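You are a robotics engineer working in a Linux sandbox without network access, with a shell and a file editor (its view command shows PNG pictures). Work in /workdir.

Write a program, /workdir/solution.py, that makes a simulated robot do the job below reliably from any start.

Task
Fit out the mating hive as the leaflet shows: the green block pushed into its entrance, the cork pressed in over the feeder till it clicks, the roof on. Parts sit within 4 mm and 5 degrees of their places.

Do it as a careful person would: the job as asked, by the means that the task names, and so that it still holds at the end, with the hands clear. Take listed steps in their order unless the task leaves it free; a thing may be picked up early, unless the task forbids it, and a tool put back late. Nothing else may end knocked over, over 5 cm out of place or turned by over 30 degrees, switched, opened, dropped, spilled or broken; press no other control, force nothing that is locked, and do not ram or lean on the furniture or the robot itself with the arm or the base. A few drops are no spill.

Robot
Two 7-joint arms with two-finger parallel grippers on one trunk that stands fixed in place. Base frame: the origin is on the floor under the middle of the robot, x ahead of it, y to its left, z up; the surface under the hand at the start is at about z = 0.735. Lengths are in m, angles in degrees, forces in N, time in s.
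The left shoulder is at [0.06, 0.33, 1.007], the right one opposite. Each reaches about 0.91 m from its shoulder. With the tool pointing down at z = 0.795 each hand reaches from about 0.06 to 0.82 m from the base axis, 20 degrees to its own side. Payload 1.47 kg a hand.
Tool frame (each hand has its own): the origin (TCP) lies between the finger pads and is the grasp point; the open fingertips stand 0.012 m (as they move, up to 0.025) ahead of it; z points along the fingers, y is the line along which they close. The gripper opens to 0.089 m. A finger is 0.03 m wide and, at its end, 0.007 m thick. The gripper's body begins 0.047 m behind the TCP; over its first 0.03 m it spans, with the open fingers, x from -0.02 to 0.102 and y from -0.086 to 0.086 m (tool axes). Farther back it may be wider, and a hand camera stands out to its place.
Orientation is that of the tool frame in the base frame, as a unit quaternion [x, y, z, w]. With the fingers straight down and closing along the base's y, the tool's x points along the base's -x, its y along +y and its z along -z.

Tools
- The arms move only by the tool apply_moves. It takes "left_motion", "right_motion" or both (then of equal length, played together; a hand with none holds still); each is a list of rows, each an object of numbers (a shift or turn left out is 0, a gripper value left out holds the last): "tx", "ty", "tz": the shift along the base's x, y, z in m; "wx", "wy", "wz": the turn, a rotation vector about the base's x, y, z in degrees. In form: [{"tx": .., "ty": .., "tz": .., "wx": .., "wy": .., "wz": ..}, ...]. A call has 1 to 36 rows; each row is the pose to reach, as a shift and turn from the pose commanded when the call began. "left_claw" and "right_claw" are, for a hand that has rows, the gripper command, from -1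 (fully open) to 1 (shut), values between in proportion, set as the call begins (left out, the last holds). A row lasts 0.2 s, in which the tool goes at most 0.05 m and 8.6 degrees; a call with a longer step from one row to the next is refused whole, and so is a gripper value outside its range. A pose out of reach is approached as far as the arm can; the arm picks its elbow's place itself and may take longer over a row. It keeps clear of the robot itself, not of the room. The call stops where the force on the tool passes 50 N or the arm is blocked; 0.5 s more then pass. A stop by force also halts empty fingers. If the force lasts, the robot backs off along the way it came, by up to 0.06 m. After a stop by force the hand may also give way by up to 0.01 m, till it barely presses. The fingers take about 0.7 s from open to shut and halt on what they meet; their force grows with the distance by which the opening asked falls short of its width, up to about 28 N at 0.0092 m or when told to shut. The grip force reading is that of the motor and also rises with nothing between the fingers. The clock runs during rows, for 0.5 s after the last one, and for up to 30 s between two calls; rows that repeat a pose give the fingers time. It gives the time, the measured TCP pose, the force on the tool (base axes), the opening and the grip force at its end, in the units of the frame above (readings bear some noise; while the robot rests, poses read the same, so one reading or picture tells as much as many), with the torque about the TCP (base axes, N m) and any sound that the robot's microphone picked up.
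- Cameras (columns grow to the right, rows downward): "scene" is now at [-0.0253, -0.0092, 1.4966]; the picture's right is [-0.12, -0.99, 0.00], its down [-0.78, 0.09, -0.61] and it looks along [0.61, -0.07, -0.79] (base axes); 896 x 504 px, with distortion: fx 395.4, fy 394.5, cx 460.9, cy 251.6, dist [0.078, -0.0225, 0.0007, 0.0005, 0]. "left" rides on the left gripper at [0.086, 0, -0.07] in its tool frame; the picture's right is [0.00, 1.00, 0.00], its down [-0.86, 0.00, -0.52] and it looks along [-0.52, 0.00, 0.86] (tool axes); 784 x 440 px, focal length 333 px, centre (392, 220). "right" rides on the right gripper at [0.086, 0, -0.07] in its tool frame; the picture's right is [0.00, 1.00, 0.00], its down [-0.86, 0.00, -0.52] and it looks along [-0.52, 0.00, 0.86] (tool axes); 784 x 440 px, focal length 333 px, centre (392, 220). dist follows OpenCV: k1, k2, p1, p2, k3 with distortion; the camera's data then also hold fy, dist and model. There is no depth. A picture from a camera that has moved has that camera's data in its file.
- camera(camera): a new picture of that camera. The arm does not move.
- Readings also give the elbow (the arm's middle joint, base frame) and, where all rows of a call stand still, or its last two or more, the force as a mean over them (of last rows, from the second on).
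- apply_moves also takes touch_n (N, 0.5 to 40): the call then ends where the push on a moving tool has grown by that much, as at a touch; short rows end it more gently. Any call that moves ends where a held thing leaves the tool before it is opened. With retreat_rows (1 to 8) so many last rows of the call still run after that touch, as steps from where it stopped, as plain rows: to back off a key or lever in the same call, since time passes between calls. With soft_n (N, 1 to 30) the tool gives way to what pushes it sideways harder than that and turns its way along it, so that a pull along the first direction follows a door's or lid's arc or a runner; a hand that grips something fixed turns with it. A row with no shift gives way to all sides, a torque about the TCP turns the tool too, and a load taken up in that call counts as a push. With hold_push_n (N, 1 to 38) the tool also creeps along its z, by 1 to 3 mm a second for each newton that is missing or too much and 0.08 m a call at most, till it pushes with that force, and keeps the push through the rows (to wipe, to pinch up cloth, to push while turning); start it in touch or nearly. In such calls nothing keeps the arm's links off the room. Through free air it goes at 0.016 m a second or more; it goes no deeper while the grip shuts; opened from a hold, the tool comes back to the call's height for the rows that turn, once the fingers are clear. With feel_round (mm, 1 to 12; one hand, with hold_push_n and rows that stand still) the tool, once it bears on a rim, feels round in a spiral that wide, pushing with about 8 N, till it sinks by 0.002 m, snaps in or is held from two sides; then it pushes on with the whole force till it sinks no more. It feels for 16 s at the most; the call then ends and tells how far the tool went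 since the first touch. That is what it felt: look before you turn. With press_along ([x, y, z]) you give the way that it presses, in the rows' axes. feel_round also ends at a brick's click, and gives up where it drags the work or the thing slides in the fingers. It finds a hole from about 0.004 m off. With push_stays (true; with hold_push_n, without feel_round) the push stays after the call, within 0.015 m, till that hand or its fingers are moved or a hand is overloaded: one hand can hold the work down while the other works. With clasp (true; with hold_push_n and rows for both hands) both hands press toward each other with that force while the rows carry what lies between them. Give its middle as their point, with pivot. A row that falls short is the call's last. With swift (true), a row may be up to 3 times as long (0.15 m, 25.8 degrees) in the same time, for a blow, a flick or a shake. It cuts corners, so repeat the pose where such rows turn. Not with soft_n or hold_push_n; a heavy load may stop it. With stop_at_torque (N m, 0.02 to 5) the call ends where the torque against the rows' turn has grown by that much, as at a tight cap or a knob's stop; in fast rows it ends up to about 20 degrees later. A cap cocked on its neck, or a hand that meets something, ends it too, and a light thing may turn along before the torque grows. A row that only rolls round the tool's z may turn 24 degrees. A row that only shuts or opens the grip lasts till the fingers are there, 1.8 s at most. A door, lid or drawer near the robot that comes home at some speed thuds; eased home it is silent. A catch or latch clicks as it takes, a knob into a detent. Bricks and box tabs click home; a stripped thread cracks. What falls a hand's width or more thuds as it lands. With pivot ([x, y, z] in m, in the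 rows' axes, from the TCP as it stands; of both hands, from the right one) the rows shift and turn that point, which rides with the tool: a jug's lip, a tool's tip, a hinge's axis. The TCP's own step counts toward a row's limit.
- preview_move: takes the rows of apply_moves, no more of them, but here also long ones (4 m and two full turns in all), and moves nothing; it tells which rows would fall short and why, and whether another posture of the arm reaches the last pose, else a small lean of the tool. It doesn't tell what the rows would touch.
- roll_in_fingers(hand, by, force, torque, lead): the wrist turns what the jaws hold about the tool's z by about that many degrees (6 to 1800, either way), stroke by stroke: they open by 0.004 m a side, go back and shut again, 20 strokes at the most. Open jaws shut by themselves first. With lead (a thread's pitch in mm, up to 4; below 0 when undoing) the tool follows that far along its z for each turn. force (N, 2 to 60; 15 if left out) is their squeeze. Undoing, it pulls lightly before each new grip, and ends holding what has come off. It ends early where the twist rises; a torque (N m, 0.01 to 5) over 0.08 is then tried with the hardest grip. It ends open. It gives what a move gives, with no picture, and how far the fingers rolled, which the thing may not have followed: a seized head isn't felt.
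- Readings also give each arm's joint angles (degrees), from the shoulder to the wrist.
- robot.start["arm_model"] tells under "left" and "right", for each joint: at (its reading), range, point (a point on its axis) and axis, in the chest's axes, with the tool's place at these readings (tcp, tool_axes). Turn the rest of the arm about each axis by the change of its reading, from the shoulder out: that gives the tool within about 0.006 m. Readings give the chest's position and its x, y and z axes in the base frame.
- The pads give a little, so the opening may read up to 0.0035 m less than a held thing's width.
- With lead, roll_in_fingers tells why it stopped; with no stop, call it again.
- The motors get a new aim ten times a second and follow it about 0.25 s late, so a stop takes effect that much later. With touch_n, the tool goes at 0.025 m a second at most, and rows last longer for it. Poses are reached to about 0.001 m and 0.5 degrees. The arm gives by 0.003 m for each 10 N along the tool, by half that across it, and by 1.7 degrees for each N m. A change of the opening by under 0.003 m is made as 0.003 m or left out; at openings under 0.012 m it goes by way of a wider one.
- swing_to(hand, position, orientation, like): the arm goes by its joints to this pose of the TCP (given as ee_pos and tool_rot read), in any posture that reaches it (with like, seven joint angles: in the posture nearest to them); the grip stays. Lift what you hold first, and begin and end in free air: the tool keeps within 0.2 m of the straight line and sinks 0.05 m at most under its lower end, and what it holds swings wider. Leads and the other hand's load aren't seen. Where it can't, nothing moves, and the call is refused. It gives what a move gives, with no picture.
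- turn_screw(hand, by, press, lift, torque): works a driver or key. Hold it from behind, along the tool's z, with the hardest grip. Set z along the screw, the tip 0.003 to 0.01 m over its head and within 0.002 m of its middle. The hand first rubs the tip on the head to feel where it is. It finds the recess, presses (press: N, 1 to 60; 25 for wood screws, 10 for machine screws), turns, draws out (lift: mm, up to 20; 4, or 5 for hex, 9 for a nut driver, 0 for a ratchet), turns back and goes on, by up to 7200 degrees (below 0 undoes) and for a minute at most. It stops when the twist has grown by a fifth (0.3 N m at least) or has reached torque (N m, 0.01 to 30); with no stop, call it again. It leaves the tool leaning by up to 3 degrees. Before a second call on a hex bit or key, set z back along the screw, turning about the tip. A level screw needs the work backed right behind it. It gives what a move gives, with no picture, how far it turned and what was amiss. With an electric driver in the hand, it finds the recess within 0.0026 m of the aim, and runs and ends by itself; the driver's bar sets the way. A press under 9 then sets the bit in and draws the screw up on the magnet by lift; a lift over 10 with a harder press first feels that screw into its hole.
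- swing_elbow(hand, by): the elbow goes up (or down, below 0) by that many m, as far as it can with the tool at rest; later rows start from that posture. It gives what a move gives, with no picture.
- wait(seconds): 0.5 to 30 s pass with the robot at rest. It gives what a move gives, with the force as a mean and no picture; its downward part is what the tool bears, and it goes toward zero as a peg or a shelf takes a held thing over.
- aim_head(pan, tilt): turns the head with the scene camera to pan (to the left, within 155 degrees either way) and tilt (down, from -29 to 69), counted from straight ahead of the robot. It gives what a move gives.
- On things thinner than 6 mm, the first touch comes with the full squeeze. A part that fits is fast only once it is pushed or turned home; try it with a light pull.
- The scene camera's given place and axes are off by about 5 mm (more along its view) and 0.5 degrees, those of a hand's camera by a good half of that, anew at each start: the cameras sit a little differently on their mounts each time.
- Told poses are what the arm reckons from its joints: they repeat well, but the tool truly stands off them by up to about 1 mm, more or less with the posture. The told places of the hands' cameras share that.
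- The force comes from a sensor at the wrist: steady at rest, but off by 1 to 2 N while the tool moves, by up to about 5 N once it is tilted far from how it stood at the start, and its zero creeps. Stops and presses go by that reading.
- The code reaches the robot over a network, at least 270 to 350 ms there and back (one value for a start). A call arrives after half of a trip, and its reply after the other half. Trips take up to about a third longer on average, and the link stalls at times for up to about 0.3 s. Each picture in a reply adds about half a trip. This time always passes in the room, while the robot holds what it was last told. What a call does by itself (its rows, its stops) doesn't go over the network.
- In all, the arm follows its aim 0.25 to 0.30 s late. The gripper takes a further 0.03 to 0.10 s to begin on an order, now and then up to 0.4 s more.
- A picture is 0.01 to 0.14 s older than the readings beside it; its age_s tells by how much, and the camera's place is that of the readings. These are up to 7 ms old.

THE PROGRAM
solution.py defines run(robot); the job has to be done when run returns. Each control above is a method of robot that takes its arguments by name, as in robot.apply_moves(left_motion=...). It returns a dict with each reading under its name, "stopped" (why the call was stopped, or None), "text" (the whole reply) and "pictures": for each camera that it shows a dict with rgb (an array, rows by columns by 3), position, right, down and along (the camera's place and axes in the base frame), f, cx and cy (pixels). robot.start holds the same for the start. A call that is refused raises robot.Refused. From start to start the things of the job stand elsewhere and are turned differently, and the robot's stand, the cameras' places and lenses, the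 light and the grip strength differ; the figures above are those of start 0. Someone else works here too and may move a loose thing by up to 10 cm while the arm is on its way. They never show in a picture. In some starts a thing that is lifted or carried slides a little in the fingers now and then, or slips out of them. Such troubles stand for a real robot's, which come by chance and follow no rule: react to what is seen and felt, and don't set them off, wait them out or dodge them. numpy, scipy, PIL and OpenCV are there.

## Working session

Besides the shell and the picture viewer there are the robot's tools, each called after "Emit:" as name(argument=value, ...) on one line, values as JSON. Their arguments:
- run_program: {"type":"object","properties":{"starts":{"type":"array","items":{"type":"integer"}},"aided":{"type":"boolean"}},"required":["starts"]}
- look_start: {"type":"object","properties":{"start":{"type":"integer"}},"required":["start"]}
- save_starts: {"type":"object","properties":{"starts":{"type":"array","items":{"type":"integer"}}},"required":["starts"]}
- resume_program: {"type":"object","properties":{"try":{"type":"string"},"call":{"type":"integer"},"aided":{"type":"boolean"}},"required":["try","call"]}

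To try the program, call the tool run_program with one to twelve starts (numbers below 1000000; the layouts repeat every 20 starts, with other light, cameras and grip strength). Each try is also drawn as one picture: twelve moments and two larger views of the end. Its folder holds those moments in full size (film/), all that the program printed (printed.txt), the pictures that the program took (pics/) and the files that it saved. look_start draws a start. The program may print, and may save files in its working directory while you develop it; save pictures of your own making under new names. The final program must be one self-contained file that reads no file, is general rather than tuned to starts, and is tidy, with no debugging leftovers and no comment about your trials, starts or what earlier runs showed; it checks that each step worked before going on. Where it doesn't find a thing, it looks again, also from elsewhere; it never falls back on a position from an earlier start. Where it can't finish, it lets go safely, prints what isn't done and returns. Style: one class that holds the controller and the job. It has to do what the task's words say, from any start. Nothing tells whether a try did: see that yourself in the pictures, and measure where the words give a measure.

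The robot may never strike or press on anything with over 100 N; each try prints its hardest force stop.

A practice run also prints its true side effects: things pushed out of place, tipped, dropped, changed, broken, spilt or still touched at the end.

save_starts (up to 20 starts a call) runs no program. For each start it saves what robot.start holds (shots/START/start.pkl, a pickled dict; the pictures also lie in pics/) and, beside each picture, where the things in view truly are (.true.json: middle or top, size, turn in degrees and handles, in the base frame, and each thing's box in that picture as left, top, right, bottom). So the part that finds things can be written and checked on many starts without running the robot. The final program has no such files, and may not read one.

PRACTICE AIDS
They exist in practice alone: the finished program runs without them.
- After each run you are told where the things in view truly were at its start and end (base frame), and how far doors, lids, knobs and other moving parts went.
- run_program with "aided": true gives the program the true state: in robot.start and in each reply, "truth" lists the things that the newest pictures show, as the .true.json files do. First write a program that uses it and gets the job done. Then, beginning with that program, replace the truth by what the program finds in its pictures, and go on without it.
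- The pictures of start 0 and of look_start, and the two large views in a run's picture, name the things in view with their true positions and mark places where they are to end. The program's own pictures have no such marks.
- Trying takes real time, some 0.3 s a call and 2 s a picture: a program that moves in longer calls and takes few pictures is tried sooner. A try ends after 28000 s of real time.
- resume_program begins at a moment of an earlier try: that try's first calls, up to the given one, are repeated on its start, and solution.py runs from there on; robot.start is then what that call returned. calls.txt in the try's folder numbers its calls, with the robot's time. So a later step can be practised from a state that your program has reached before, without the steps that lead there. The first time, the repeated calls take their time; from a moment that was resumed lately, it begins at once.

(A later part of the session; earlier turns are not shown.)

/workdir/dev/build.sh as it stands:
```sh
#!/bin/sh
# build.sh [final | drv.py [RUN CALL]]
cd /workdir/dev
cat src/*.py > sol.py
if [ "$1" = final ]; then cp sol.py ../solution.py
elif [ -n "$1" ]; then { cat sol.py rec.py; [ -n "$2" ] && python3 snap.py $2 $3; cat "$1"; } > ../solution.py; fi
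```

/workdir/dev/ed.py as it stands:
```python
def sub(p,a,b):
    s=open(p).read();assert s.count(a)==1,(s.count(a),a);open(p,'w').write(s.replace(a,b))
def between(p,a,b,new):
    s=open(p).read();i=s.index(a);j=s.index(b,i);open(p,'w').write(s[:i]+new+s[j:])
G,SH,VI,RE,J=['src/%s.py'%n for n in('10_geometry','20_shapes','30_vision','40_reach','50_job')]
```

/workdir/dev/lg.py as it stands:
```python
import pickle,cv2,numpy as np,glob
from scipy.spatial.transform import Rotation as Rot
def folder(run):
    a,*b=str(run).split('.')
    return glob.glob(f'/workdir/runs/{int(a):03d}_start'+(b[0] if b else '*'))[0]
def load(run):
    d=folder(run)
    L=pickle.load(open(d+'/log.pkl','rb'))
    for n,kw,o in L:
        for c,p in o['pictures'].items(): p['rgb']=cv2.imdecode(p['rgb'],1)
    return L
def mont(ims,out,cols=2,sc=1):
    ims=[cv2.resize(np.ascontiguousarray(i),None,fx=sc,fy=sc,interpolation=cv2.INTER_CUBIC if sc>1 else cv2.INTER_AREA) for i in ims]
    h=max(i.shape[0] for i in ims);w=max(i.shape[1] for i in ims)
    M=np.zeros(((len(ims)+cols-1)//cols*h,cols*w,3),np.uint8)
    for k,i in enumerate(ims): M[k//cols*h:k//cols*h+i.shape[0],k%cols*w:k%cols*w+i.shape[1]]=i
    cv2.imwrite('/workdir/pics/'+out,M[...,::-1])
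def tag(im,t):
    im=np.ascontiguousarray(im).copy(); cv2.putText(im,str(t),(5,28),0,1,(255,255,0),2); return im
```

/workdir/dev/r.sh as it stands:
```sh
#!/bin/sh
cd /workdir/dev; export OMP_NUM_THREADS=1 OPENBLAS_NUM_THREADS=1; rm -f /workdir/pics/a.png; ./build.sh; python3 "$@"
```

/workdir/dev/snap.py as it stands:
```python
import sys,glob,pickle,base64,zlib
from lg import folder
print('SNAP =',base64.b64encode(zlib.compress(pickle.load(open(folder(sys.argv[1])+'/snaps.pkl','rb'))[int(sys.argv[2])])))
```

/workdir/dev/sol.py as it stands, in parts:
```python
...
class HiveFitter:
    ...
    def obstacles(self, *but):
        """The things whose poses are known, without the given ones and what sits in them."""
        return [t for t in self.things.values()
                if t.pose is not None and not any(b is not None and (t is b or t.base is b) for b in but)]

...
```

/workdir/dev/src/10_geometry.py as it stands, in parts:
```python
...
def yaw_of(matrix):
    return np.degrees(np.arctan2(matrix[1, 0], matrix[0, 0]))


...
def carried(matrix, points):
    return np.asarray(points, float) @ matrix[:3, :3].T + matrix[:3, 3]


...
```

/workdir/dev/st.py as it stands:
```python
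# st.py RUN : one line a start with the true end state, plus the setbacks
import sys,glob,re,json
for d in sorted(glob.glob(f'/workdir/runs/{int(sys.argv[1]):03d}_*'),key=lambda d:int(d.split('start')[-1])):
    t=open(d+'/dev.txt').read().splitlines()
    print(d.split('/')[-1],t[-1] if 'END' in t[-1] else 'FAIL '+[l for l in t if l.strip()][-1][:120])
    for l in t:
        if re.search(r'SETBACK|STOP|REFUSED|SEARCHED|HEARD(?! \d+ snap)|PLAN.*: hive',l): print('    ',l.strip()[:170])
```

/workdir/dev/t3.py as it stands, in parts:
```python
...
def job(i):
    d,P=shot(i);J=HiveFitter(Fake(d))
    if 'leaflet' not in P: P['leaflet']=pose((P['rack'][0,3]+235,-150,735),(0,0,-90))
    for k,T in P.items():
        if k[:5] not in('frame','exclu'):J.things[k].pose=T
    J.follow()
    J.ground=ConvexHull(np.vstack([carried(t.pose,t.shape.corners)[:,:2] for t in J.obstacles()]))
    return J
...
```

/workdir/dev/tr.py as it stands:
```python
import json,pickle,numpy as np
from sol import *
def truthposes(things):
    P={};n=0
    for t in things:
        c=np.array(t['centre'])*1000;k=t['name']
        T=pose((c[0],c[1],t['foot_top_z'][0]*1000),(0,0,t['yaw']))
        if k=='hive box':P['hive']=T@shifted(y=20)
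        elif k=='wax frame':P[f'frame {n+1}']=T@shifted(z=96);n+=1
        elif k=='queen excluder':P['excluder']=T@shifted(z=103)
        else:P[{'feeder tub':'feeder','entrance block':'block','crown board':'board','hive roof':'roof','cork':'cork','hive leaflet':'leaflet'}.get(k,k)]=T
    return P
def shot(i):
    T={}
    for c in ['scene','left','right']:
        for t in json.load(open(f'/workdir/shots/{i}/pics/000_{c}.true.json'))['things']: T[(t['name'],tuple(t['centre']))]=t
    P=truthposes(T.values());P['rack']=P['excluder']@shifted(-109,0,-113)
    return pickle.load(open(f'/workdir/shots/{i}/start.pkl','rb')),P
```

```bash
cd /workdir/dev; cat > x.py <<'E'
from t3 import *
import matplotlib; matplotlib.use('Agg')
E
python3 -c "import matplotlib; print(matplotlib.__version__)"; cat > top.py <<'E'
from t3 import *
def top(J,sc=0.9,extra=()):
    im=np.full((int(800*sc),int(1100*sc),3),255,np.uint8)
    def px(p): return np.c_[(450-p[:,1])*sc,(950-p[:,0])*sc].astype(np.int32)
    cv2.polylines(im,[px(J.ground.points[J.ground.vertices])],True,(200,200,200))
    for t in J.obstacles():
        for c,cs in t.solids:
            cv2.polylines(im,[cv2.convexHull(px(carried(t.pose,cs)))],True,{'blue':(200,0,0),'green':(0,160,0),'yellow':(0,190,190),'red':(0,0,255)}.get(c,(0,0,0)))
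    for p in extra: 
        for q in px(p): cv2.circle(im,tuple(map(int,q)),1,(255,0,255))
    return im
if __name__=='__main__':
    ims=[top(job(int(i)),0.7) for i in sys.argv[1:]]
    from lg import mont
    mont([i[...,::-1] for i in ims],'a.png',2)
E
./r.sh top.py 15 11 14 2
```

```text
Traceback (most recent call last):
  File "<string>", line 1, in <module>
    import matplotlib; print(matplotlib.__version__)
    ^^^^^^^^^^^^^^^^^
ModuleNotFoundError: No module named 'matplotlib'
```

View /workdir/pics/a.png

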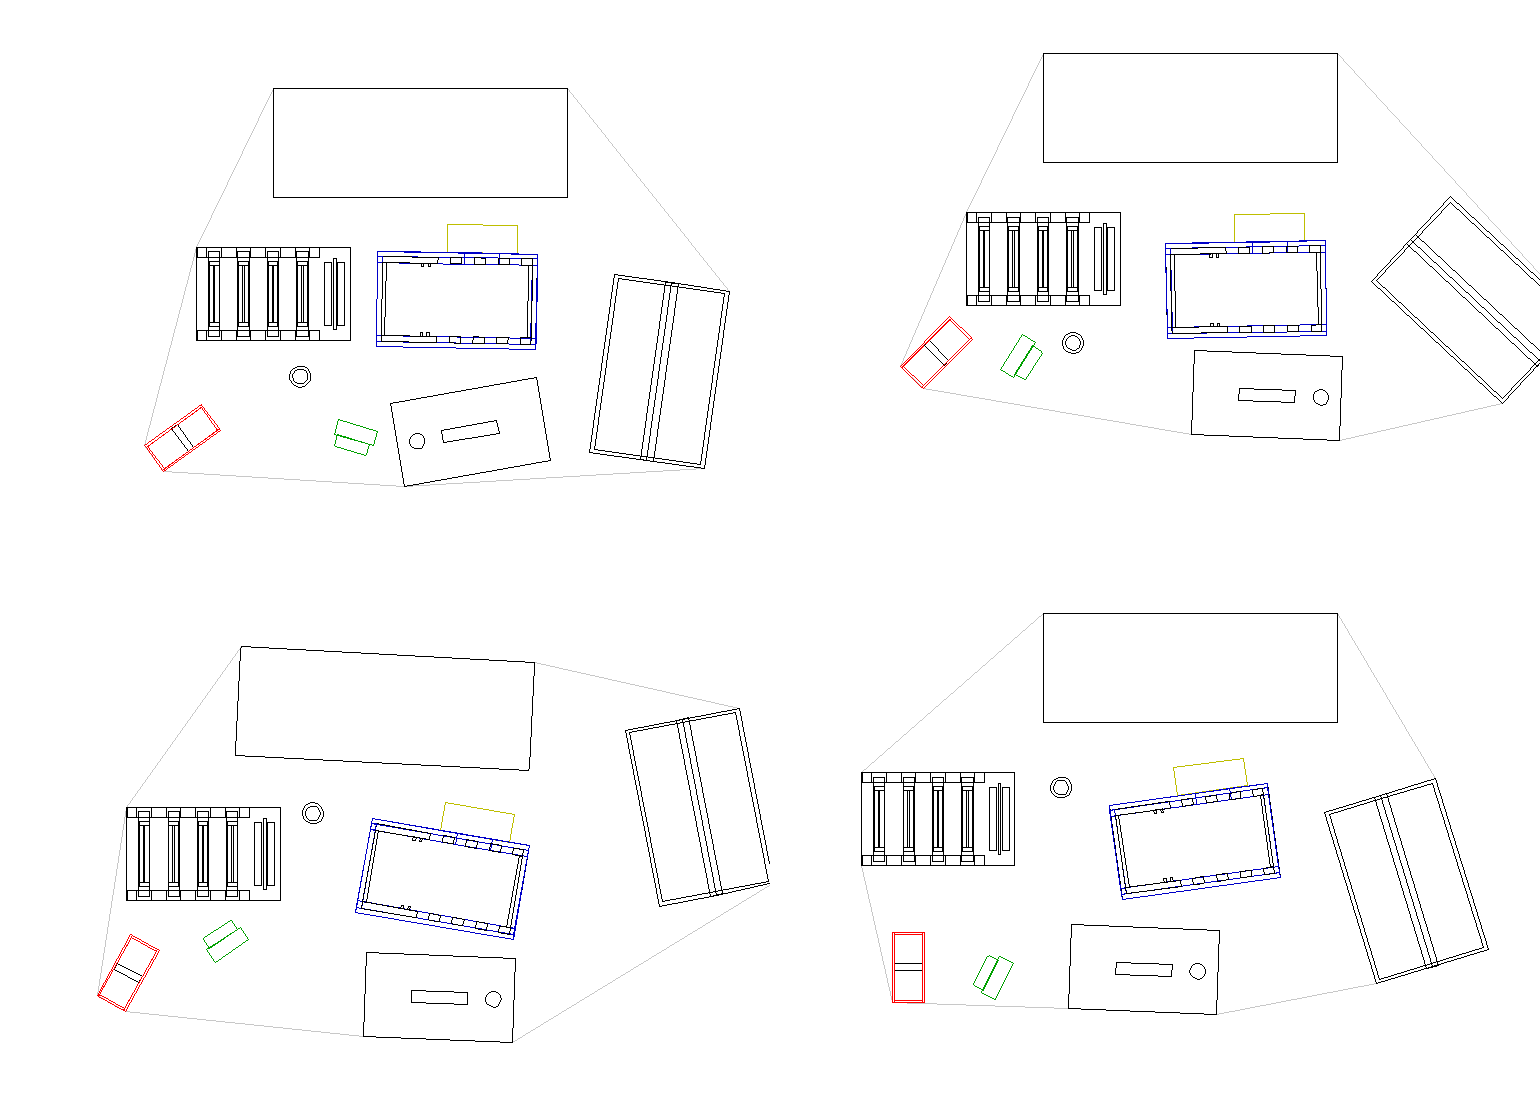

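View /workdir/shots/15/pics/000_scene.png

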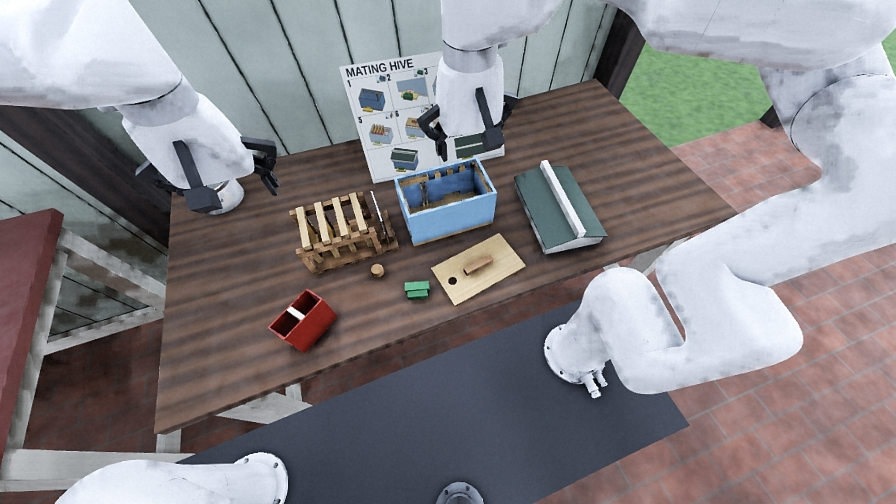

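```bash
cd /workdir/dev; cat > x.py <<'E'
from rs import *
import glob
for i in range(20):
    d,P=shot(i)
    print(i,'rack',P['rack'][:2,3],'hive',P['hive'][:2,3],round(yaw_of(P['hive'])),'leaf',None if 'leaflet' not in P else (P['leaflet'][:2,3],round(yaw_of(P['leaflet']))))
for r in ('14.15','14.2','12.11','14.16','14.14'):
    L=load(r)
    for n,kw,o in L:
        if o.get('truth'):
            T=o['truth']['things'] if isinstance(o['truth'],dict) else o['truth']
            l=[t for t in T if t['name']=='hive leaflet']
            if l: print(r,l[0]);break
E
./r.sh x.py; grep -h "survey" ../runs/014_start15/dev.txt | head -3;  grep -h "PLAN\|SETB" ../runs/014_start15/dev.txt | head -30
```

```text
0 rack [630.  81.] hive [ 628.92 -223.26] -85 leaf None
1 rack [530. 181.] hive [ 537.85 -165.44] -97 leaf (array([742., -68.]), -90)
2 rack [580. 231.] hive [ 548.19 -156.78] 98 leaf None
3 rack [580. 131.] hive [ 601.85 -168.56] -83 leaf None
4 rack [580.  81.] hive [ 597.75 -257.13] -99 leaf None
5 rack [480. 181.] hive [ 457.99 -157.7 ] -92 leaf (array([ 730., -120.]), -89)
6 rack [480.  31.] hive [ 495.41 -317.16] -76 leaf (array([ 732., -211.]), -92)
7 rack [530. 131.] hive [ 519.99 -178.7 ] -92 leaf None
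8 rack [530. 181.] hive [ 538.81 -100.22] -82 leaf None
9 rack [480.  81.] hive [ 477.85 -289.44] -97 leaf (array([ 714., -184.]), -102)
10 rack [480. 131.] hive [ 508.95 -182.4 ] -94 leaf (array([ 728., -137.]), -94)
11 rack [580.  81.] hive [ 536.   -230.35] 91 leaf None
12 rack [480.  81.] hive [ 494.81 -208.22] -82 leaf (array([ 716., -216.]), -87)
13 rack [580. 181.] hive [564.85 -97.44] -97 leaf None
14 rack [530. 181.] hive [ 494.3  -182.53] 80 leaf (array([ 757., -101.]), -93)
15 rack [530.  81.] hive [ 521.   -202.65] 89 leaf None
16 rack [580. 131.] hive [ 577. -135.] -180 leaf None
17 rack [480.  81.] hive [ 503.75 -291.87] -81 leaf (array([ 720., -338.]), -95)
18 rack [480. 131.] hive [ 480.   -131.65] -89 leaf (array([ 735., -282.]), -89)
19 rack [530. 181.] hive [ 553.89 -170.91] -84 leaf (array([ 805., -153.]), -87)
14.15 {'name': 'hive leaflet', 'centre': [0.793, -0.258, 0.868], 'size': [0.42, 0.193, 0.265], 'yaw': -94.0, 'tilt': 0, 'foot_top_z': [0.735, 1.0]}
14.2 {'name': 'hive leaflet', 'centre': [0.832, -0.119, 0.868], 'size': [0.42, 0.193, 0.265], 'yaw': -83.0, 'tilt': 0, 'foot_top_z': [0.735, 1.0]}
12.11 {'name': 'hive leaflet', 'centre': [0.835, -0.325, 0.868], 'size': [0.42, 0.193, 0.265], 'yaw': -89.0, 'tilt': 0, 'foot_top_z': [0.735, 1.0]}
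14.16 {'name': 'hive leaflet', 'centre': [0.828, -0.208, 0.868], 'size': [0.42, 0.193, 0.265], 'yaw': -84.0, 'tilt': 0, 'foot_top_z': [0.735, 1.0]}
14.14 {'name': 'hive leaflet', 'centre': [0.757, -0.101, 0.868], 'size': [0.42, 0.193, 0.265], 'yaw': -93.0, 'tilt': 0, 'foot_top_z': [0.735, 1.0]}
14 t29 survey cpu 27 hive err 1.1 -1.5 0.2 yaw -0.3 tilt 0; rack no truth; leaflet err 1.5 -3.4 -0.5 yaw -0.3 tilt 0; block err -0.4 -0.1 0.0 yaw -0.4 tilt 0; feeder err -1.3 -0.1 -0.0 yaw 0.9 tilt 0; board err 1.3 -1.2 -0.1 yaw -0.1 tilt 0; cork err -0.0 -0.5 0.0 yaw 6.3 tilt 0; roof err 1.5 -1.3 0.3 yaw 0.5 tilt 0
45 t128 survey cpu 3 hive err 0.1 0.6 1.0 yaw -0.3 tilt 0; rack no truth; leaflet err 1.5 -3.4 -0.5 yaw -0.3 tilt 0; block err -1.1 0.2 0.1 yaw 0.4 tilt 0; feeder err -1.5 -0.1 -0.1 yaw 0.8 tilt 0; board err -0.7 -1.0 -0.1 yaw -0.2 tilt 0; cork err -0.8 -0.1 0.0 yaw 8.4 tilt 0; roof err 1.3 -1.1 0.6 yaw 0.5 tilt 0
78 t215 survey cpu 1 hive err -0.2 0.2 0.7 yaw -0.3 tilt 0; rack no truth; leaflet err 0.5 -3.4 -0.5 yaw -0.3 tilt 0; block err 0.0 -1.2 -1.0 yaw -0.1 tilt 16; feeder err -1.7 -0.0 -0.1 yaw 0.8 tilt 0; board err -0.9 -0.9 -0.3 yaw -0.2 tilt 0; cork err -1.0 0.6 -0.0 yaw 8.9 tilt 0; roof err 1.3 -1.1 0.6 yaw 0.5 tilt 0
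14 t29 PLAN block : block right lean 0 cost 2.6 to [332.1 -42.4 735.0 | 0.0 0.0 135.0] cpu 2
27 t91 PLAN block : block right lean 16 cost 2.2  cpu 1
!! SETBACK 33 the fingers missed the block
45 t128 PLAN block : block left lean 0 cost 3.7 to [332.1 -42.4 735.0 | 0.0 0.0 135.0] cpu 1
60 t170 PLAN block : block right lean 16 cost 1.9  cpu 1
!! SETBACK 71 the hand met something on its way down
78 t215 PLAN block : block right lean 16 cost 0.7  cpu 0
!! SETBACK 83 the hand met something on its way down
90 t241 PLAN block : block right lean 16 cost 0.8  cpu 0
!! SETBACK 95 the hand met something on its way down
102 t267 PLAN block : block right lean 16 cost 0.9  cpu 0
!! SETBACK 107 the hand met something on its way down
```

```bash
cd /workdir/dev; cat > x.py <<'E'
from rs import *
import glob,json
out={}
for d in sorted(glob.glob('/workdir/runs/0*_start*')):
    i=int(d.split('start')[-1])%20
    if i in out: continue
    try: L=pickle.load(open(d+'/log.pkl','rb'))
    except Exception: continue
    for n,kw,o in L:
        if o.get('truth'):
            T=o['truth']['things'] if isinstance(o['truth'],dict) else o['truth']
            l=[t for t in T if t['name']=='hive leaflet']
            if l: out[i]=l[0];break
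print(sorted(out));json.dump(out,open('leaf.json','w'))
E
./r.sh x.py; python3 - <<'E'
from ed import *
sub('t3.py',"    if 'leaflet' not in P:","    LF=json.load(open('leaf.json'))\n    if str(i) in LF: P.update(truthposes([LF[str(i)]]))\n    if 'leaflet' not in P:")
E
./r.sh t3.py 15 2 11 16 14 8
```

```text
[0, 1, 2, 3, 4, 5, 6, 8, 9, 10, 11, 12, 14, 15, 16, 18, 19]
15 [hive R 0,0,-14] blk R12 2.7| exr R0 0.4| fer R0 0.7| fr1 R0 1.9| fr2 R0 0.8| fr3 R15 1.1| fr4 R15 1.2| bod R0 0.7| cok R0 1.0| rof R0 0.4| 7s
2 blk L*0 4.6| blk R12 4.1| exr L10 0.6| fer L0 0.8| fr1 R*30 3.6| fr1 R0 1.9| fr2 R40 2.6| fr3 L30 1.8| fr4 L15 1.2| bod R0 0.7| cok L0 0.8| rof R0 0.5| 4s
11 blk L*12 3.2| blk R16 2.3| exr R0 0.4| fer R8 1.3| fr1 R0 2.0| fr2 R15 1.1| fr3 R15 1.1| fr4 R30 2.1| bod R0 0.7| cok R0 1.1| rof R0 0.6| 4s
16 [hive R 0,-50,-28] blk L*30 10.3| blk R12 4.7| exr R0 0.5| fer L8 1.4| fr1 R0 3.6| fr2 R15 1.1| fr3 R30 1.8| fr4 R30 2.5| bod R0 0.6| cok L15 1.2| rof R0 0.5| 20s
14 blk R30 5.6| exr R0 0.4| fer L0 0.8| fr1 R0 3.1| fr2 R15 1.2| fr3 L15 1.1| fr4 L15 1.2| bod R0 0.9| cok L0 0.8| rof R0 0.7| 2s
8 blk L*0 2.6| blk L16 2.0| exr R0 0.4| [hive L 0,0,-14] fer L8 3.7| fr1 L15 1.2| fr2 L15 1.1| fr3 L0 0.8| fr4 L0 1.9| bod L0 0.6| cok R0 0.8| rof R0 0.4| 11s
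```

```bash
cd /workdir/dev; ./build.sh drv.py; python3 -c "import ast;ast.parse(open('../solution.py').read())"
```

```text
(no output)
```

Emit:
run_program(starts=[0,6,8,14,15], aided=true)

```text
start 0: the program ran to its end; ended at 511 s after 149 calls; force stops 0; side effects: none; picture: runs/017_start0/film.png
truly, at the start (base frame, m): hive box middle [0.609, -0.225, 0.798], turned -85.0 degrees; wax frame middle [0.63, 0.144, 0.801], turned -90.0 degrees; wax frame middle [0.63, 0.102, 0.801], turned -90.0 degrees; wax frame middle [0.63, 0.06, 0.801], turned -90.0 degrees; wax frame middle [0.63, 0.018, 0.801], turned -90.0 degrees; queen excluder middle [0.63, -0.028, 0.796], turned -90.0 degrees; feeder tub middle [0.418, 0.251, 0.786], turned -99.0 degrees; entrance block middle [0.578, 0.287, 0.746], turned 90.0 degrees; crown board middle [0.42, -0.288, 0.747], turned -85.0 degrees; hive roof middle [0.623, -0.528, 0.776], turned 73.0 degrees; cork middle [0.374, -0.068, 0.747], turned 85.0 degrees
truly, at the end (base frame, m): hive box middle [0.611, -0.225, 0.798], turned -86.0 degrees; wax frame middle [0.63, 0.144, 0.801], turned -90.0 degrees; wax frame middle [0.63, 0.102, 0.801], turned -90.0 degrees; wax frame middle [0.63, 0.06, 0.801], turned -90.0 degrees; wax frame middle [0.63, 0.018, 0.801], turned -90.0 degrees; queen excluder middle [0.63, -0.027, 0.796], turned -91.0 degrees; feeder tub middle [0.418, 0.251, 0.786], turned -99.0 degrees; entrance block middle [0.557, -0.193, 0.758], turned -86.0 degrees; crown board middle [0.42, -0.288, 0.747], turned -85.0 degrees; hive roof middle [0.623, -0.528, 0.776], turned 73.0 degrees; cork middle [0.374, -0.068, 0.747], turned 85.0 degrees
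Stopped: there is no room to fit the excluder. Not fitted: excluder, feeder, frame 1, frame 2, frame 3, frame 4, board, cork, roof.

start 6: the program ran to its end; ended at 790 s after 279 calls; force stops 0; side effects: none; picture: runs/017_start6/film.png
truly, at the start (base frame, m): hive box middle [0.476, -0.322, 0.798], turned -76.0 degrees; wax frame middle [0.48, 0.094, 0.801], turned -90.0 degrees; wax frame middle [0.48, 0.052, 0.801], turned -90.0 degrees; wax frame middle [0.48, 0.01, 0.801], turned -90.0 degrees; wax frame middle [0.48, -0.032, 0.801], turned -90.0 degrees; queen excluder middle [0.48, -0.078, 0.796], turned -90.0 degrees; feeder tub middle [0.353, 0.215, 0.786], turned -171.0 degrees; entrance block middle [0.35, -0.082, 0.746], turned -176.0 degrees; crown board middle [0.273, -0.274, 0.747], turned -84.0 degrees; hive roof middle [0.531, -0.655, 0.776], turned -108.0 degrees; cork middle [0.371, 0.006, 0.747], turned 129.0 degrees; hive leaflet middle [0.732, -0.211, 0.868], turned -92.0 degrees
truly, at the end (base frame, m): hive box middle [0.552, -0.323, 0.798], turned -101.0 degrees; wax frame middle [0.48, 0.094, 0.801], turned -90.0 degrees; wax frame middle [0.48, 0.052, 0.801], turned -90.0 degrees; wax frame middle [0.48, 0.01, 0.801], turned -90.0 degrees; wax frame middle [0.48, -0.032, 0.801], turned -90.0 degrees; queen excluder middle [0.48, -0.078, 0.796], turned -90.0 degrees; feeder tub middle [0.353, 0.215, 0.786], turned -171.0 degrees; entrance block middle [0.476, -0.15, 0.754], turned -45.0 degrees; crown board middle [0.273, -0.274, 0.747], turned -84.0 degrees; hive roof middle [0.531, -0.655, 0.776], turned -108.0 degrees; cork middle [0.371, 0.006, 0.747], turned 129.0 degrees
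Stopped: there is no room to fit the block. Not fitted: block, excluder, feeder, frame 1, frame 2, frame 3, frame 4, board, cork, roof.

start 8: the program ran to its end; ended at 919 s after 361 calls; force stops 0; side effects: none; picture: runs/017_start8/film.png
truly, at the start (base frame, m): hive box middle [0.519, -0.103, 0.798], turned -82.0 degrees; wax frame middle [0.53, 0.244, 0.801], turned -90.0 degrees; wax frame middle [0.53, 0.202, 0.801], turned -90.0 degrees; wax frame middle [0.53, 0.16, 0.801], turned -90.0 degrees; wax frame middle [0.53, 0.118, 0.801], turned -90.0 degrees; queen excluder middle [0.53, 0.072, 0.796], turned -90.0 degrees; feeder tub middle [0.668, 0.305, 0.786], turned 122.0 degrees; entrance block middle [0.379, 0.146, 0.746], turned 43.0 degrees; crown board middle [0.326, -0.168, 0.747], turned -98.0 degrees; hive roof middle [0.481, -0.454, 0.776], turned -143.0 degrees; cork middle [0.336, 0.04, 0.747], turned -8.0 degrees
truly, at the end (base frame, m): hive box middle [0.542, -0.196, 0.798], turned -174.0 degrees; wax frame middle [0.558, -0.215, 0.803], turned -174.0 degrees; wax frame middle [0.593, -0.21, 0.803], turned 6.0 degrees; wax frame middle [0.526, -0.219, 0.803], turned 6.0 degrees; wax frame middle [0.627, -0.206, 0.803], turned 6.0 degrees; queen excluder middle [0.499, -0.221, 0.798], turned -174.0 degrees; feeder tub middle [0.469, -0.223, 0.798], turned -173.0 degrees; entrance block middle [0.57, -0.142, 0.758], turned -174.0 degrees; crown board middle [0.545, -0.215, 0.865], turned -174.0 degrees; hive roof middle [0.545, -0.216, 0.888], turned -174.0 degrees

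start 14: the program ran to its end; ended at 603 s after 250 calls; force stops 0; side effects: none; picture: runs/017_start14/film.png
truly, at the start (base frame, m): hive box middle [0.514, -0.186, 0.798], turned 80.0 degrees; wax frame middle [0.53, 0.244, 0.801], turned -90.0 degrees; wax frame middle [0.53, 0.202, 0.801], turned -90.0 degrees; wax frame middle [0.53, 0.16, 0.801], turned -90.0 degrees; wax frame middle [0.53, 0.118, 0.801], turned -90.0 degrees; queen excluder middle [0.53, 0.072, 0.796], turned -90.0 degrees; feeder tub middle [0.36, 0.267, 0.786], turned -119.0 degrees; entrance block middle [0.407, 0.129, 0.746], turned -56.0 degrees; crown board middle [0.325, -0.178, 0.747], turned -92.0 degrees; hive roof middle [0.597, -0.549, 0.776], turned -169.0 degrees; cork middle [0.588, 0.003, 0.747], turned 171.0 degrees; hive leaflet middle [0.757, -0.101, 0.868], turned -93.0 degrees
truly, at the end (base frame, m): hive box middle [0.513, -0.187, 0.798], turned 80.0 degrees; crown board middle [0.494, -0.183, 0.865], turned 80.0 degrees; hive roof middle [0.493, -0.183, 0.888], turned -100.0 degrees; cork middle [0.508, -0.107, 0.865], turned 125.0 degrees

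start 15: the program ran to its end; ended at 508 s after 233 calls; force stops 0; side effects: none; picture: runs/017_start15/film.png
truly, at the start (base frame, m): hive box middle [0.541, -0.203, 0.798], turned 89.0 degrees; wax frame middle [0.53, 0.144, 0.801], turned -90.0 degrees; wax frame middle [0.53, 0.102, 0.801], turned -90.0 degrees; wax frame middle [0.53, 0.06, 0.801], turned -90.0 degrees; wax frame middle [0.53, 0.018, 0.801], turned -90.0 degrees; queen excluder middle [0.53, -0.028, 0.796], turned -90.0 degrees; feeder tub middle [0.324, 0.189, 0.786], turned 36.0 degrees; entrance block middle [0.324, -0.056, 0.746], turned 74.0 degrees; crown board middle [0.333, -0.222, 0.747], turned 100.0 degrees; hive roof middle [0.419, -0.492, 0.776], turned -8.0 degrees; cork middle [0.412, 0.021, 0.747], turned -171.0 degrees
truly, at the end (base frame, m): hive box middle [0.539, -0.209, 0.798], turned 75.0 degrees; wax frame middle [0.524, -0.186, 0.803], turned -105.0 degrees; wax frame middle [0.516, -0.218, 0.803], turned -106.0 degrees; wax frame middle [0.507, -0.251, 0.803], turned -105.0 degrees; wax frame middle [0.498, -0.284, 0.803], turned -106.0 degrees; queen excluder middle [0.531, -0.161, 0.798], turned -105.0 degrees; feeder tub middle [0.541, -0.129, 0.798], turned 75.0 degrees; entrance block middle [0.579, -0.256, 0.758], turned 74.0 degrees; crown board middle [0.52, -0.203, 0.865], turned 75.0 degrees; hive roof middle [0.518, -0.203, 0.888], turned -106.0 degrees; cork middle [0.54, -0.129, 0.865], turned 18.0 degrees
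```

```bash
cd /workdir/dev; python3 st.py 17; cut -c1-260 ../runs/017_start0/dev.txt | head -60
```

```text
017_start0 FAIL 149 t510 GAVE UP
     STOP 43 stopped in row 6 (right hand): the held thing left the tool; the commanded pose is now the measured one
     !! SETBACK 43 the excluder slipped out of the fingers
     !! SETBACK 61 there is no room to fit the excluder
     !! SETBACK 75 there is no room to fit the excluder
     !! SETBACK 89 there is no room to fit the excluder
     !! SETBACK 103 there is no room to fit the excluder
     !! SETBACK 117 there is no room to fit the excluder
     !! SETBACK 131 there is no room to fit the excluder
     !! SETBACK 145 there is no room to fit the excluder
017_start6 FAIL 279 t790 GAVE UP
     !! SETBACK 65 the hand met something on its way down
     !! SETBACK 86 the fingers met something on their way to the block
     !! SETBACK 100 the block isn't where it was
     !! SETBACK 153 the hive isn't where it was
     !! SETBACK 204 the block doesn't sit right
     !! SETBACK 247 there is no room to fit the block
     !! SETBACK 264 there is no room to fit the block
     !! SETBACK 278 there is no room to fit the block
017_start8 361 t919 END
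     HEARD 21 thud
     STOP 21 stopped in row 8 (left hand): the held thing left the tool; the commanded pose is now the measured one
     !! SETBACK 21 the block slipped out of the fingers
     57 t190 PLAN block : hive left lean 0 cost 0.2 to [538.7 -197.7 735.4 | -0.1 0.1 -172.0] cpu 54
     STOP 169 stopped in row 14 (right hand): the held thing left the tool; the commanded pose is now the measured one
     !! SETBACK 169 the frame 1 slipped out of the fingers
017_start14 250 t603 END
     STOP 40 stopped in row 5 (right hand): the held thing left the tool; the commanded pose is now the measured one
     !! SETBACK 40 the excluder slipped out of the fingers
017_start15 233 t508 END
     14 t28 PLAN block : hive right lean 0 cost 0.2 to [520.6 -202.1 735.5 | 0.1 0.0 74.7] cpu 4
14 t29 survey cpu 24 hive err 0.1 -1.0 0.5 yaw -0.5 tilt 0; rack no truth; leaflet no truth; block err 0.9 -0.6 -0.1 yaw 0.5 tilt 0; feeder err 0.3 -0.6 0.1 yaw -0.3 tilt 0; board err 0.2 1.1 1.0 yaw -0.1 tilt 0; cork err 1.1 -0.9 -0.0 yaw 7.2 tilt 0; roof err
14 t29 PLAN block : block left lean 16 cost 2.0  cpu 0
   17 t60 obs block moved 0.7 0.8 sh 0.83 col 0.86 n 120 err 0.3 -0.2 -0.1 yaw -0.3 tilt 0
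   20 t71 took w58.0 [0.2 0.4 0.2]
   24 t80 held [0.2 -0.6 -2.0 | -0.0 2.1 0.2] w58.0 err -1.1 -0.5 1.5 yaw -0.3 tilt 0
   24 t80 obs hive moved 1.1 0.1 sh 0.89 col 0.90 n 576 err -0.1 0.1 0.4 yaw -0.5 tilt 0
   27 t89 held [-0.4 -0.2 0.8 | 0.0 -0.3 -0.0] w58.0 err -0.1 -1.0 0.9 yaw 0.5 tilt 2
   30 t96 let go at [-34.9 -70.8 13.1 | -0.2 0.0 0.2] [-2.1  0.3  0.8]
   35 t103 inspect [-35.4 -70.9 11.7 | 0.0 -0.0 0.1] err 0.6 -0.5 0.1 yaw 0.3 tilt 0 | hive err -0.1 -0.0 0.4 yaw 0.2 tilt 0
35 t103 PLAN excluder : excluder right lean 10 cost 0.6  cpu 0
   39 t116 obs excluder moved 2.2 0.1 sh 0.76 col 0.58 n 156 err -2.3 1.1 0.7 yaw -0.0 tilt 0
   42 t124 took w4.0 [-0.5  0.1  0.4]
   STOP 43 stopped in row 6 (right hand): the held thing left the tool; the commanded pose is now the measured one
!! SETBACK 43 the excluder slipped out of the fingers
   61 t177 PIN excluder [630.1 -28.9 785. ] [629.3 -26.8 744.7 | 128.0 126.5 0.1] slant 180 err -0.7 0.2 0.2 yaw 0.4 tilt 0 cpu 9
61 t177 survey cpu 23 hive err -0.7 1.1 0.7 yaw 0.4 tilt 0; rack no truth; leaflet err -17.8 -0.9 1.5 yaw -0.2 tilt 0; excluder err -0.7 0.2 0.2 yaw 0.4 tilt 0; feeder err 1.0 -0.4 -0.0 yaw -0.4 tilt 0; board err 0.4 0.6 1.7 yaw -0.1 tilt 0; cork err 0.6 0.6 -
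!! SETBACK 61 there is no room to fit the excluder
75 t231 survey cpu 3 hive err -0.6 0.3 1.2 yaw 0.3 tilt 0; rack no truth; leaflet no truth; excluder err 0.4 0.8 0.3 yaw 0.5 tilt 0; feeder err 1.0 -0.6 -0.1 yaw -0.4 tilt 0; board err 0.5 0.6 2.0 yaw -0.1 tilt 0; cork err 1.2 -1.0 -0.1 yaw -7.2 tilt 0; roof e
!! SETBACK 75 there is no room to fit the excluder
89 t279 survey cpu 3 hive err -0.8 0.4 1.3 yaw 0.3 tilt 0; rack no truth; leaflet no truth; excluder err 0.1 1.0 0.3 yaw 0.5 tilt 0; feeder err 1.1 -0.5 -0.2 yaw -0.3 tilt 0; board err 0.4 0.8 2.2 yaw -0.1 tilt 0; cork err 1.4 -0.8 -0.1 yaw -4.9 tilt 0; roof e
!! SETBACK 89 there is no room to fit the excluder
103 t330 survey cpu 3 hive err -0.9 0.3 1.3 yaw 0.3 tilt 0; rack no truth; leaflet no truth; excluder err -0.1 0.5 0.5 yaw 0.4 tilt 0; feeder err 1.1 -0.4 -0.3 yaw -0.5 tilt 0; board err 0.3 0.6 2.3 yaw -0.1 tilt 0; cork err 0.2 0.7 -0.1 yaw -7.7 tilt 0; roof 
!! SETBACK 103 there is no room to fit the excluder
117 t380 survey cpu 2 hive err -0.9 0.4 1.4 yaw 0.3 tilt 0; rack no truth; leaflet no truth; excluder err -0.5 0.2 0.9 yaw 0.2 tilt 0; feeder err 0.7 -0.3 -0.3 yaw -0.4 tilt 0; board err 0.4 0.8 2.4 yaw -0.1 tilt 0; cork err 0.5 0.6 -0.1 yaw -9.2 tilt 0; roof 
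!! SETBACK 117 there is no room to fit the excluder
131 t429 survey cpu 2 hive err -0.8 0.5 1.3 yaw 0.4 tilt 0; rack no truth; leaflet no truth; excluder err -0.3 0.1 1.2 yaw 0.3 tilt 0; feeder err 1.0 -0.5 -0.4 yaw -0.3 tilt 0; board err 0.4 0.7 2.4 yaw -0.0 tilt 0; cork err 0.3 0.6 -0.1 yaw -7.0 tilt 0; roof 
!! SETBACK 131 there is no room to fit the excluder
145 t479 survey cpu 2 hive err -0.9 0.3 1.3 yaw 0.3 tilt 0; rack no truth; leaflet no truth; excluder err -0.4 -0.0 1.4 yaw 0.4 tilt 0; feeder err 0.9 -0.5 -0.5 yaw -0.3 tilt 0; board err 0.4 0.6 2.4 yaw -0.1 tilt 0; cork err 0.5 0.7 -0.1 yaw -6.0 tilt 0; roof
!! SETBACK 145 there is no room to fit the excluder
149 t510 GAVE UP
```

```bash
cd /workdir/dev; cut -c1-220 ../runs/017_start6/dev.txt | head -90
```

```text
14 t30 survey cpu 26 hive err -1.8 1.8 0.3 yaw -0.3 tilt 0; rack no truth; leaflet err -20.0 2.4 1.6 yaw -0.1 tilt 0; block err -1.2 2.4 0.0 yaw 0.8 tilt 0; feeder err 11.8 -4.3 -0.2 yaw -0.4 tilt 0; board err -1.3 0.8 0
14 t30 PLAN block : block right lean 30 cost 6.9 to [300.7 -51.8 735.0 | 0.0 0.0 45.0] cpu 2
   16 t62 obs block moved 1.3 0.9 sh 0.71 col 0.98 n 122 err -0.9 1.2 0.1 yaw -0.0 tilt 0
   19 t73 took w58.0 [-1.5  0.   3.7]
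   22 t81 held [0.2 0.6 0.3 | -0.2 0.7 0.1] w58.0 err -0.4 -0.2 1.2 yaw 0.0 tilt 0
   25 t92 let go at [-302.5 -125.1 0.5 | 0.1 -0.2 121.4] [0.9 0.  0.3]
28 t97 PLAN block : block left lean 28 cost 4.9  cpu 1
   31 t107 obs block moved 1.0 0.3 sh 0.65 col 0.90 n 94 err 0.1 -2.8 0.1 yaw -0.3 tilt 0
   34 t118 took w58.0 [0.1 0.  0.5]
   37 t126 held [3.1 -0.0 6.3 | 0.1 -0.8 -0.1] w58.0 err -0.1 -1.0 -5.0 yaw 0.7 tilt 0
   37 t126 obs hive moved 10.9 0.1 sh 0.88 col 0.93 n 614 err 4.8 -0.2 -8.1 yaw -0.2 tilt 0
   41 t137 held [-0.7 0.0 -0.4 | 0.0 4.8 -0.0] w58.0 err -2.1 -0.9 -6.6 yaw 0.8 tilt 1
   44 t144 let go at [-35.3 -70.8 15.6 | -0.1 -0.2 -0.1] [-1.4 -0.2  0. ]
   49 t154 inspect [-34.1 -87.4 11.3 | 2.0 4.6 2.1] err -0.7 -4.3 -10.3 yaw 0.7 tilt 0 | hive err -0.8 -4.2 -9.5 yaw 0.5 tilt 0
   56 t178 inspect [-35.6 -78.0 12.0 | 0.0 0.1 0.3] err -1.3 -3.3 -9.7 yaw -0.6 tilt 0 | hive err -1.6 -4.1 -9.5 yaw 0.1 tilt 0
   63 t199 inspect [-34.0 -78.3 10.7 | -0.1 0.0 0.7] err 6.2 -0.1 -9.4 yaw -0.2 tilt 0 | hive err 6.3 -0.3 -7.8 yaw 0.1 tilt 0
!! SETBACK 65 the hand met something on its way down
78 t232 survey cpu 3 hive err 7.2 -2.1 -7.8 yaw 0.1 tilt 0; rack no truth; leaflet err -20.0 2.4 1.6 yaw -0.1 tilt 0; block err -2.4 2.9 -9.4 yaw -0.1 tilt 0; feeder err -2.4 2.6 -0.2 yaw -0.1 tilt 0; board err -0.9 1.1 
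78 t232 PLAN block : block left lean 28 cost 7.2  cpu 0
   81 t244 obs block moved 9.1 0.1 sh 0.73 col 0.90 n 61 err 6.4 0.6 -9.3 yaw 0.1 tilt 0
   81 t244 REPLAN w88.8 [-0.1  0.5  0.5]
81 t244 PLAN block : block left lean 28 cost 7.9  cpu 0
   83 t246 obs block moved 0.6 0.3 sh 0.87 col 0.89 n 74 err 5.9 0.6 -9.5 yaw 0.4 tilt 0
!! SETBACK 86 the fingers met something on their way to the block
98 t283 survey cpu 3 hive err 7.2 -2.2 -7.9 yaw 0.1 tilt 0; rack no truth; leaflet err -20.0 2.4 1.6 yaw -0.1 tilt 0; block err -2.2 3.5 -9.5 yaw -0.0 tilt 0; feeder err 11.7 -4.5 -0.3 yaw -0.5 tilt 0; board err -0.7 0.8
98 t283 PLAN block : block right lean 30 cost 13.4  cpu 0
!! SETBACK 100 the block isn't where it was
   117 t337 PIN block [ 448.8 -290.5  785. ] [450.5 -292.1 750.6 | -64.6 -78.9 74.8] slant 92 err -8.3 -0.0 -7.8 yaw 179.3 tilt 0 cpu 8
117 t337 survey cpu 22 hive err 7.1 -2.3 -7.9 yaw 0.1 tilt 0; rack no truth; leaflet err -20.0 2.4 1.6 yaw -0.1 tilt 0; block err -8.3 -0.0 -7.8 yaw 179.3 tilt 0; feeder err 11.6 -4.4 -0.5 yaw -0.5 tilt 0; board err -0.5
117 t337 PLAN block : block left lean 45 cost 14.9 to [300.7 -26.8 735.0 | -0.0 -0.0 -90.0] cpu 1
   120 t357 obs block moved 8.5 0.6 sh 0.73 col 0.87 n 60 err 0.1 0.7 -7.8 yaw 179.9 tilt 0
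   120 t357 REPLAN w88.8 [-0.5  0.1 -0.1]
120 t357 PLAN block : block left lean 45 cost 15.2 to [300.7 -26.8 735.0 | -0.0 -0.0 -90.0] cpu 1
   123 t370 obs block moved 0.2 0.1 sh 0.60 col 0.85 n 49 err 0.2 0.9 -7.8 yaw 180.0 tilt 0
   127 t384 took w58.0 [-1.5  0.2  3. ]
   131 t395 held [-2.4 0.0 -2.4 | 0.3 0.0 -0.2] w58.0 err -0.3 -0.6 -1.5 yaw 179.9 tilt 144
   134 t406 let go at [-326.8 -181.5 13.7 | -0.2 0.3 -10.2] [-0.1  0.6 -0.2]
137 t411 PLAN block : block right lean 30 cost 8.0  cpu 1
   144 t428 obs block moved 8.6 5.5 sh 0.83 col 0.99 n 108 err 0.3 -0.7 0.1 yaw 179.5 tilt 180
   144 t428 REPLAN w88.8 [ 0.   0.1 -0.1]
144 t428 PLAN block : block right lean 30 cost 8.0  cpu 1
   147 t438 obs block moved 0.4 0.6 sh 0.80 col 0.99 n 97 err 0.7 -0.8 0.2 yaw 178.8 tilt 180
   150 t450 took w58.0 [0.  0.3 0.1]
   153 t455 held [1.3 0.6 0.0 | 0.1 0.6 -0.1] w58.0 err 0.3 0.8 1.4 yaw -179.6 tilt 179
!! SETBACK 153 the hive isn't where it was
163 t480 survey cpu 7 hive err 11.4 6.3 -0.3 yaw -0.2 tilt 0; rack no truth; leaflet err -20.0 2.4 1.6 yaw -0.1 tilt 0; block err -1.9 1.0 1.8 yaw -179.9 tilt 179; feeder err 11.5 -4.5 -0.6 yaw -0.6 tilt 0; board err 12.
163 t480 PLAN block : block right lean 30 cost 2.6  cpu 0
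   170 t501 held [-0.1 0.1 0.1 | -0.0 -0.0 -0.0] w58.0 err -0.4 -0.4 1.2 yaw 179.9 tilt 180
   170 t501 obs hive moved 13.3 0.6 sh 0.75 col 0.92 n 611 err -0.6 0.4 1.0 yaw 0.3 tilt 0
   172 t503 held [-0.1 0.0 0.2 | -0.0 -0.1 0.0] w58.0 err 0.4 -0.7 1.1 yaw -179.7 tilt 179
   172 t503 obs hive moved 0.2 0.0 sh 0.82 col 0.96 n 502 err -0.5 0.3 0.8 yaw 0.3 tilt 0
   175 t514 held [-1.4 -0.3 1.1 | 0.0 -0.5 0.0] w58.0 err -1.1 0.4 -0.7 yaw -179.7 tilt 180
   178 t522 let go at [-35.3 -70.8 11.1 | 0.4 -0.1 0.3] [-2.   0.7  0.2]
   183 t529 inspect [-34.9 -87.5 11.0 | 0.4 -0.1 1.6] err -0.1 1.8 -0.0 yaw 179.8 tilt 180 | hive err -0.1 1.1 1.0 yaw 0.2 tilt 0
   190 t548 inspect [-31.3 -85.7 14.2 | 3.3 -0.8 0.3] err 0.0 1.1 3.0 yaw -179.6 tilt 180 | hive err -0.2 0.8 0.8 yaw 0.1 tilt 0
   197 t566 inspect [-30.2 -86.6 12.1 | 0.3 -2.2 0.2] err -0.6 0.6 1.0 yaw -180.0 tilt 180 | hive err -1.3 0.7 0.8 yaw -0.1 tilt 0
   204 t585 inspect [-30.8 -86.9 11.8 | -0.0 -0.0 -0.3] err -0.1 0.6 1.0 yaw -179.8 tilt 180 | hive err -0.9 1.2 1.1 yaw 0.5 tilt 0
!! SETBACK 204 the block doesn't sit right
   225 t638 PIN block [ 493.2 -280.2  785. ] [489.7 -279.1 769.8 | 136.3 113.3 3.9] slant 176 err -0.6 0.8 0.8 yaw 0.5 tilt 180 cpu 7
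225 t638 survey cpu 22 hive err -0.6 1.4 1.2 yaw 0.5 tilt 0; rack no truth; leaflet err -44.0 2.4 1.6 yaw -1.1 tilt 0; block err -0.6 0.8 0.8 yaw 0.5 tilt 180; feeder err 11.3 -3.2 -0.9 yaw -0.1 tilt 0; board err -0.1 0.
225 t638 PLAN block : block left lean 135 cost 6.5 to [467.9 -159.6 754.0 | -84.9 35.2 -35.2] cpu 1
   228 t658 obs block moved 10.3 0.9 sh 0.67 col 0.93 n 44 err 9.5 -1.3 0.8 yaw -0.5 tilt 180
   228 t658 REPLAN w88.8 [-0.6  0.5  0. ]
228 t658 PLAN block : block left lean 135 cost 6.5 to [467.9 -159.6 754.0 | -84.9 35.2 -35.2] cpu 1
   234 t677 obs block moved 0.2 0.7 sh 0.60 col 0.94 n 38 err 9.4 -1.3 0.8 yaw 0.2 tilt 180
   238 t692 took w58.0 [-0.3  0.9  0.5]
   241 t702 held [-1.9 0.0 -1.8 | 0.0 -0.3 -0.0] w58.0 err -0.1 -0.7 -7.1 yaw 0.0 tilt 87
   244 t713 let go at [-143.8 -132.1 15.6 | -82.1 -43.3 43.2] [ 0.4 -0.1  0.4]
!! SETBACK 247 there is no room to fit the block
264 t751 survey cpu 4 hive err -1.3 0.7 1.5 yaw 0.6 tilt 0; rack no truth; leaflet err -44.0 2.4 1.6 yaw -1.1 tilt 0; block err -1.2 0.6 0.0 yaw -0.4 tilt 90; feeder err 11.6 -4.2 -1.1 yaw -0.6 tilt 0; board err -0.0 0.1
!! SETBACK 264 there is no room to fit the block
278 t781 survey cpu 3 hive err -1.2 0.9 1.6 yaw 0.6 tilt 0; rack no truth; leaflet err -44.0 2.4 1.6 yaw -1.1 tilt 0; block err -0.9 0.5 0.0 yaw 0.1 tilt 90; feeder err -1.7 2.3 -1.1 yaw -0.3 tilt 0; board err 0.2 0.3 2.
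!! SETBACK 278 there is no room to fit the block
279 t790 GAVE UP
```

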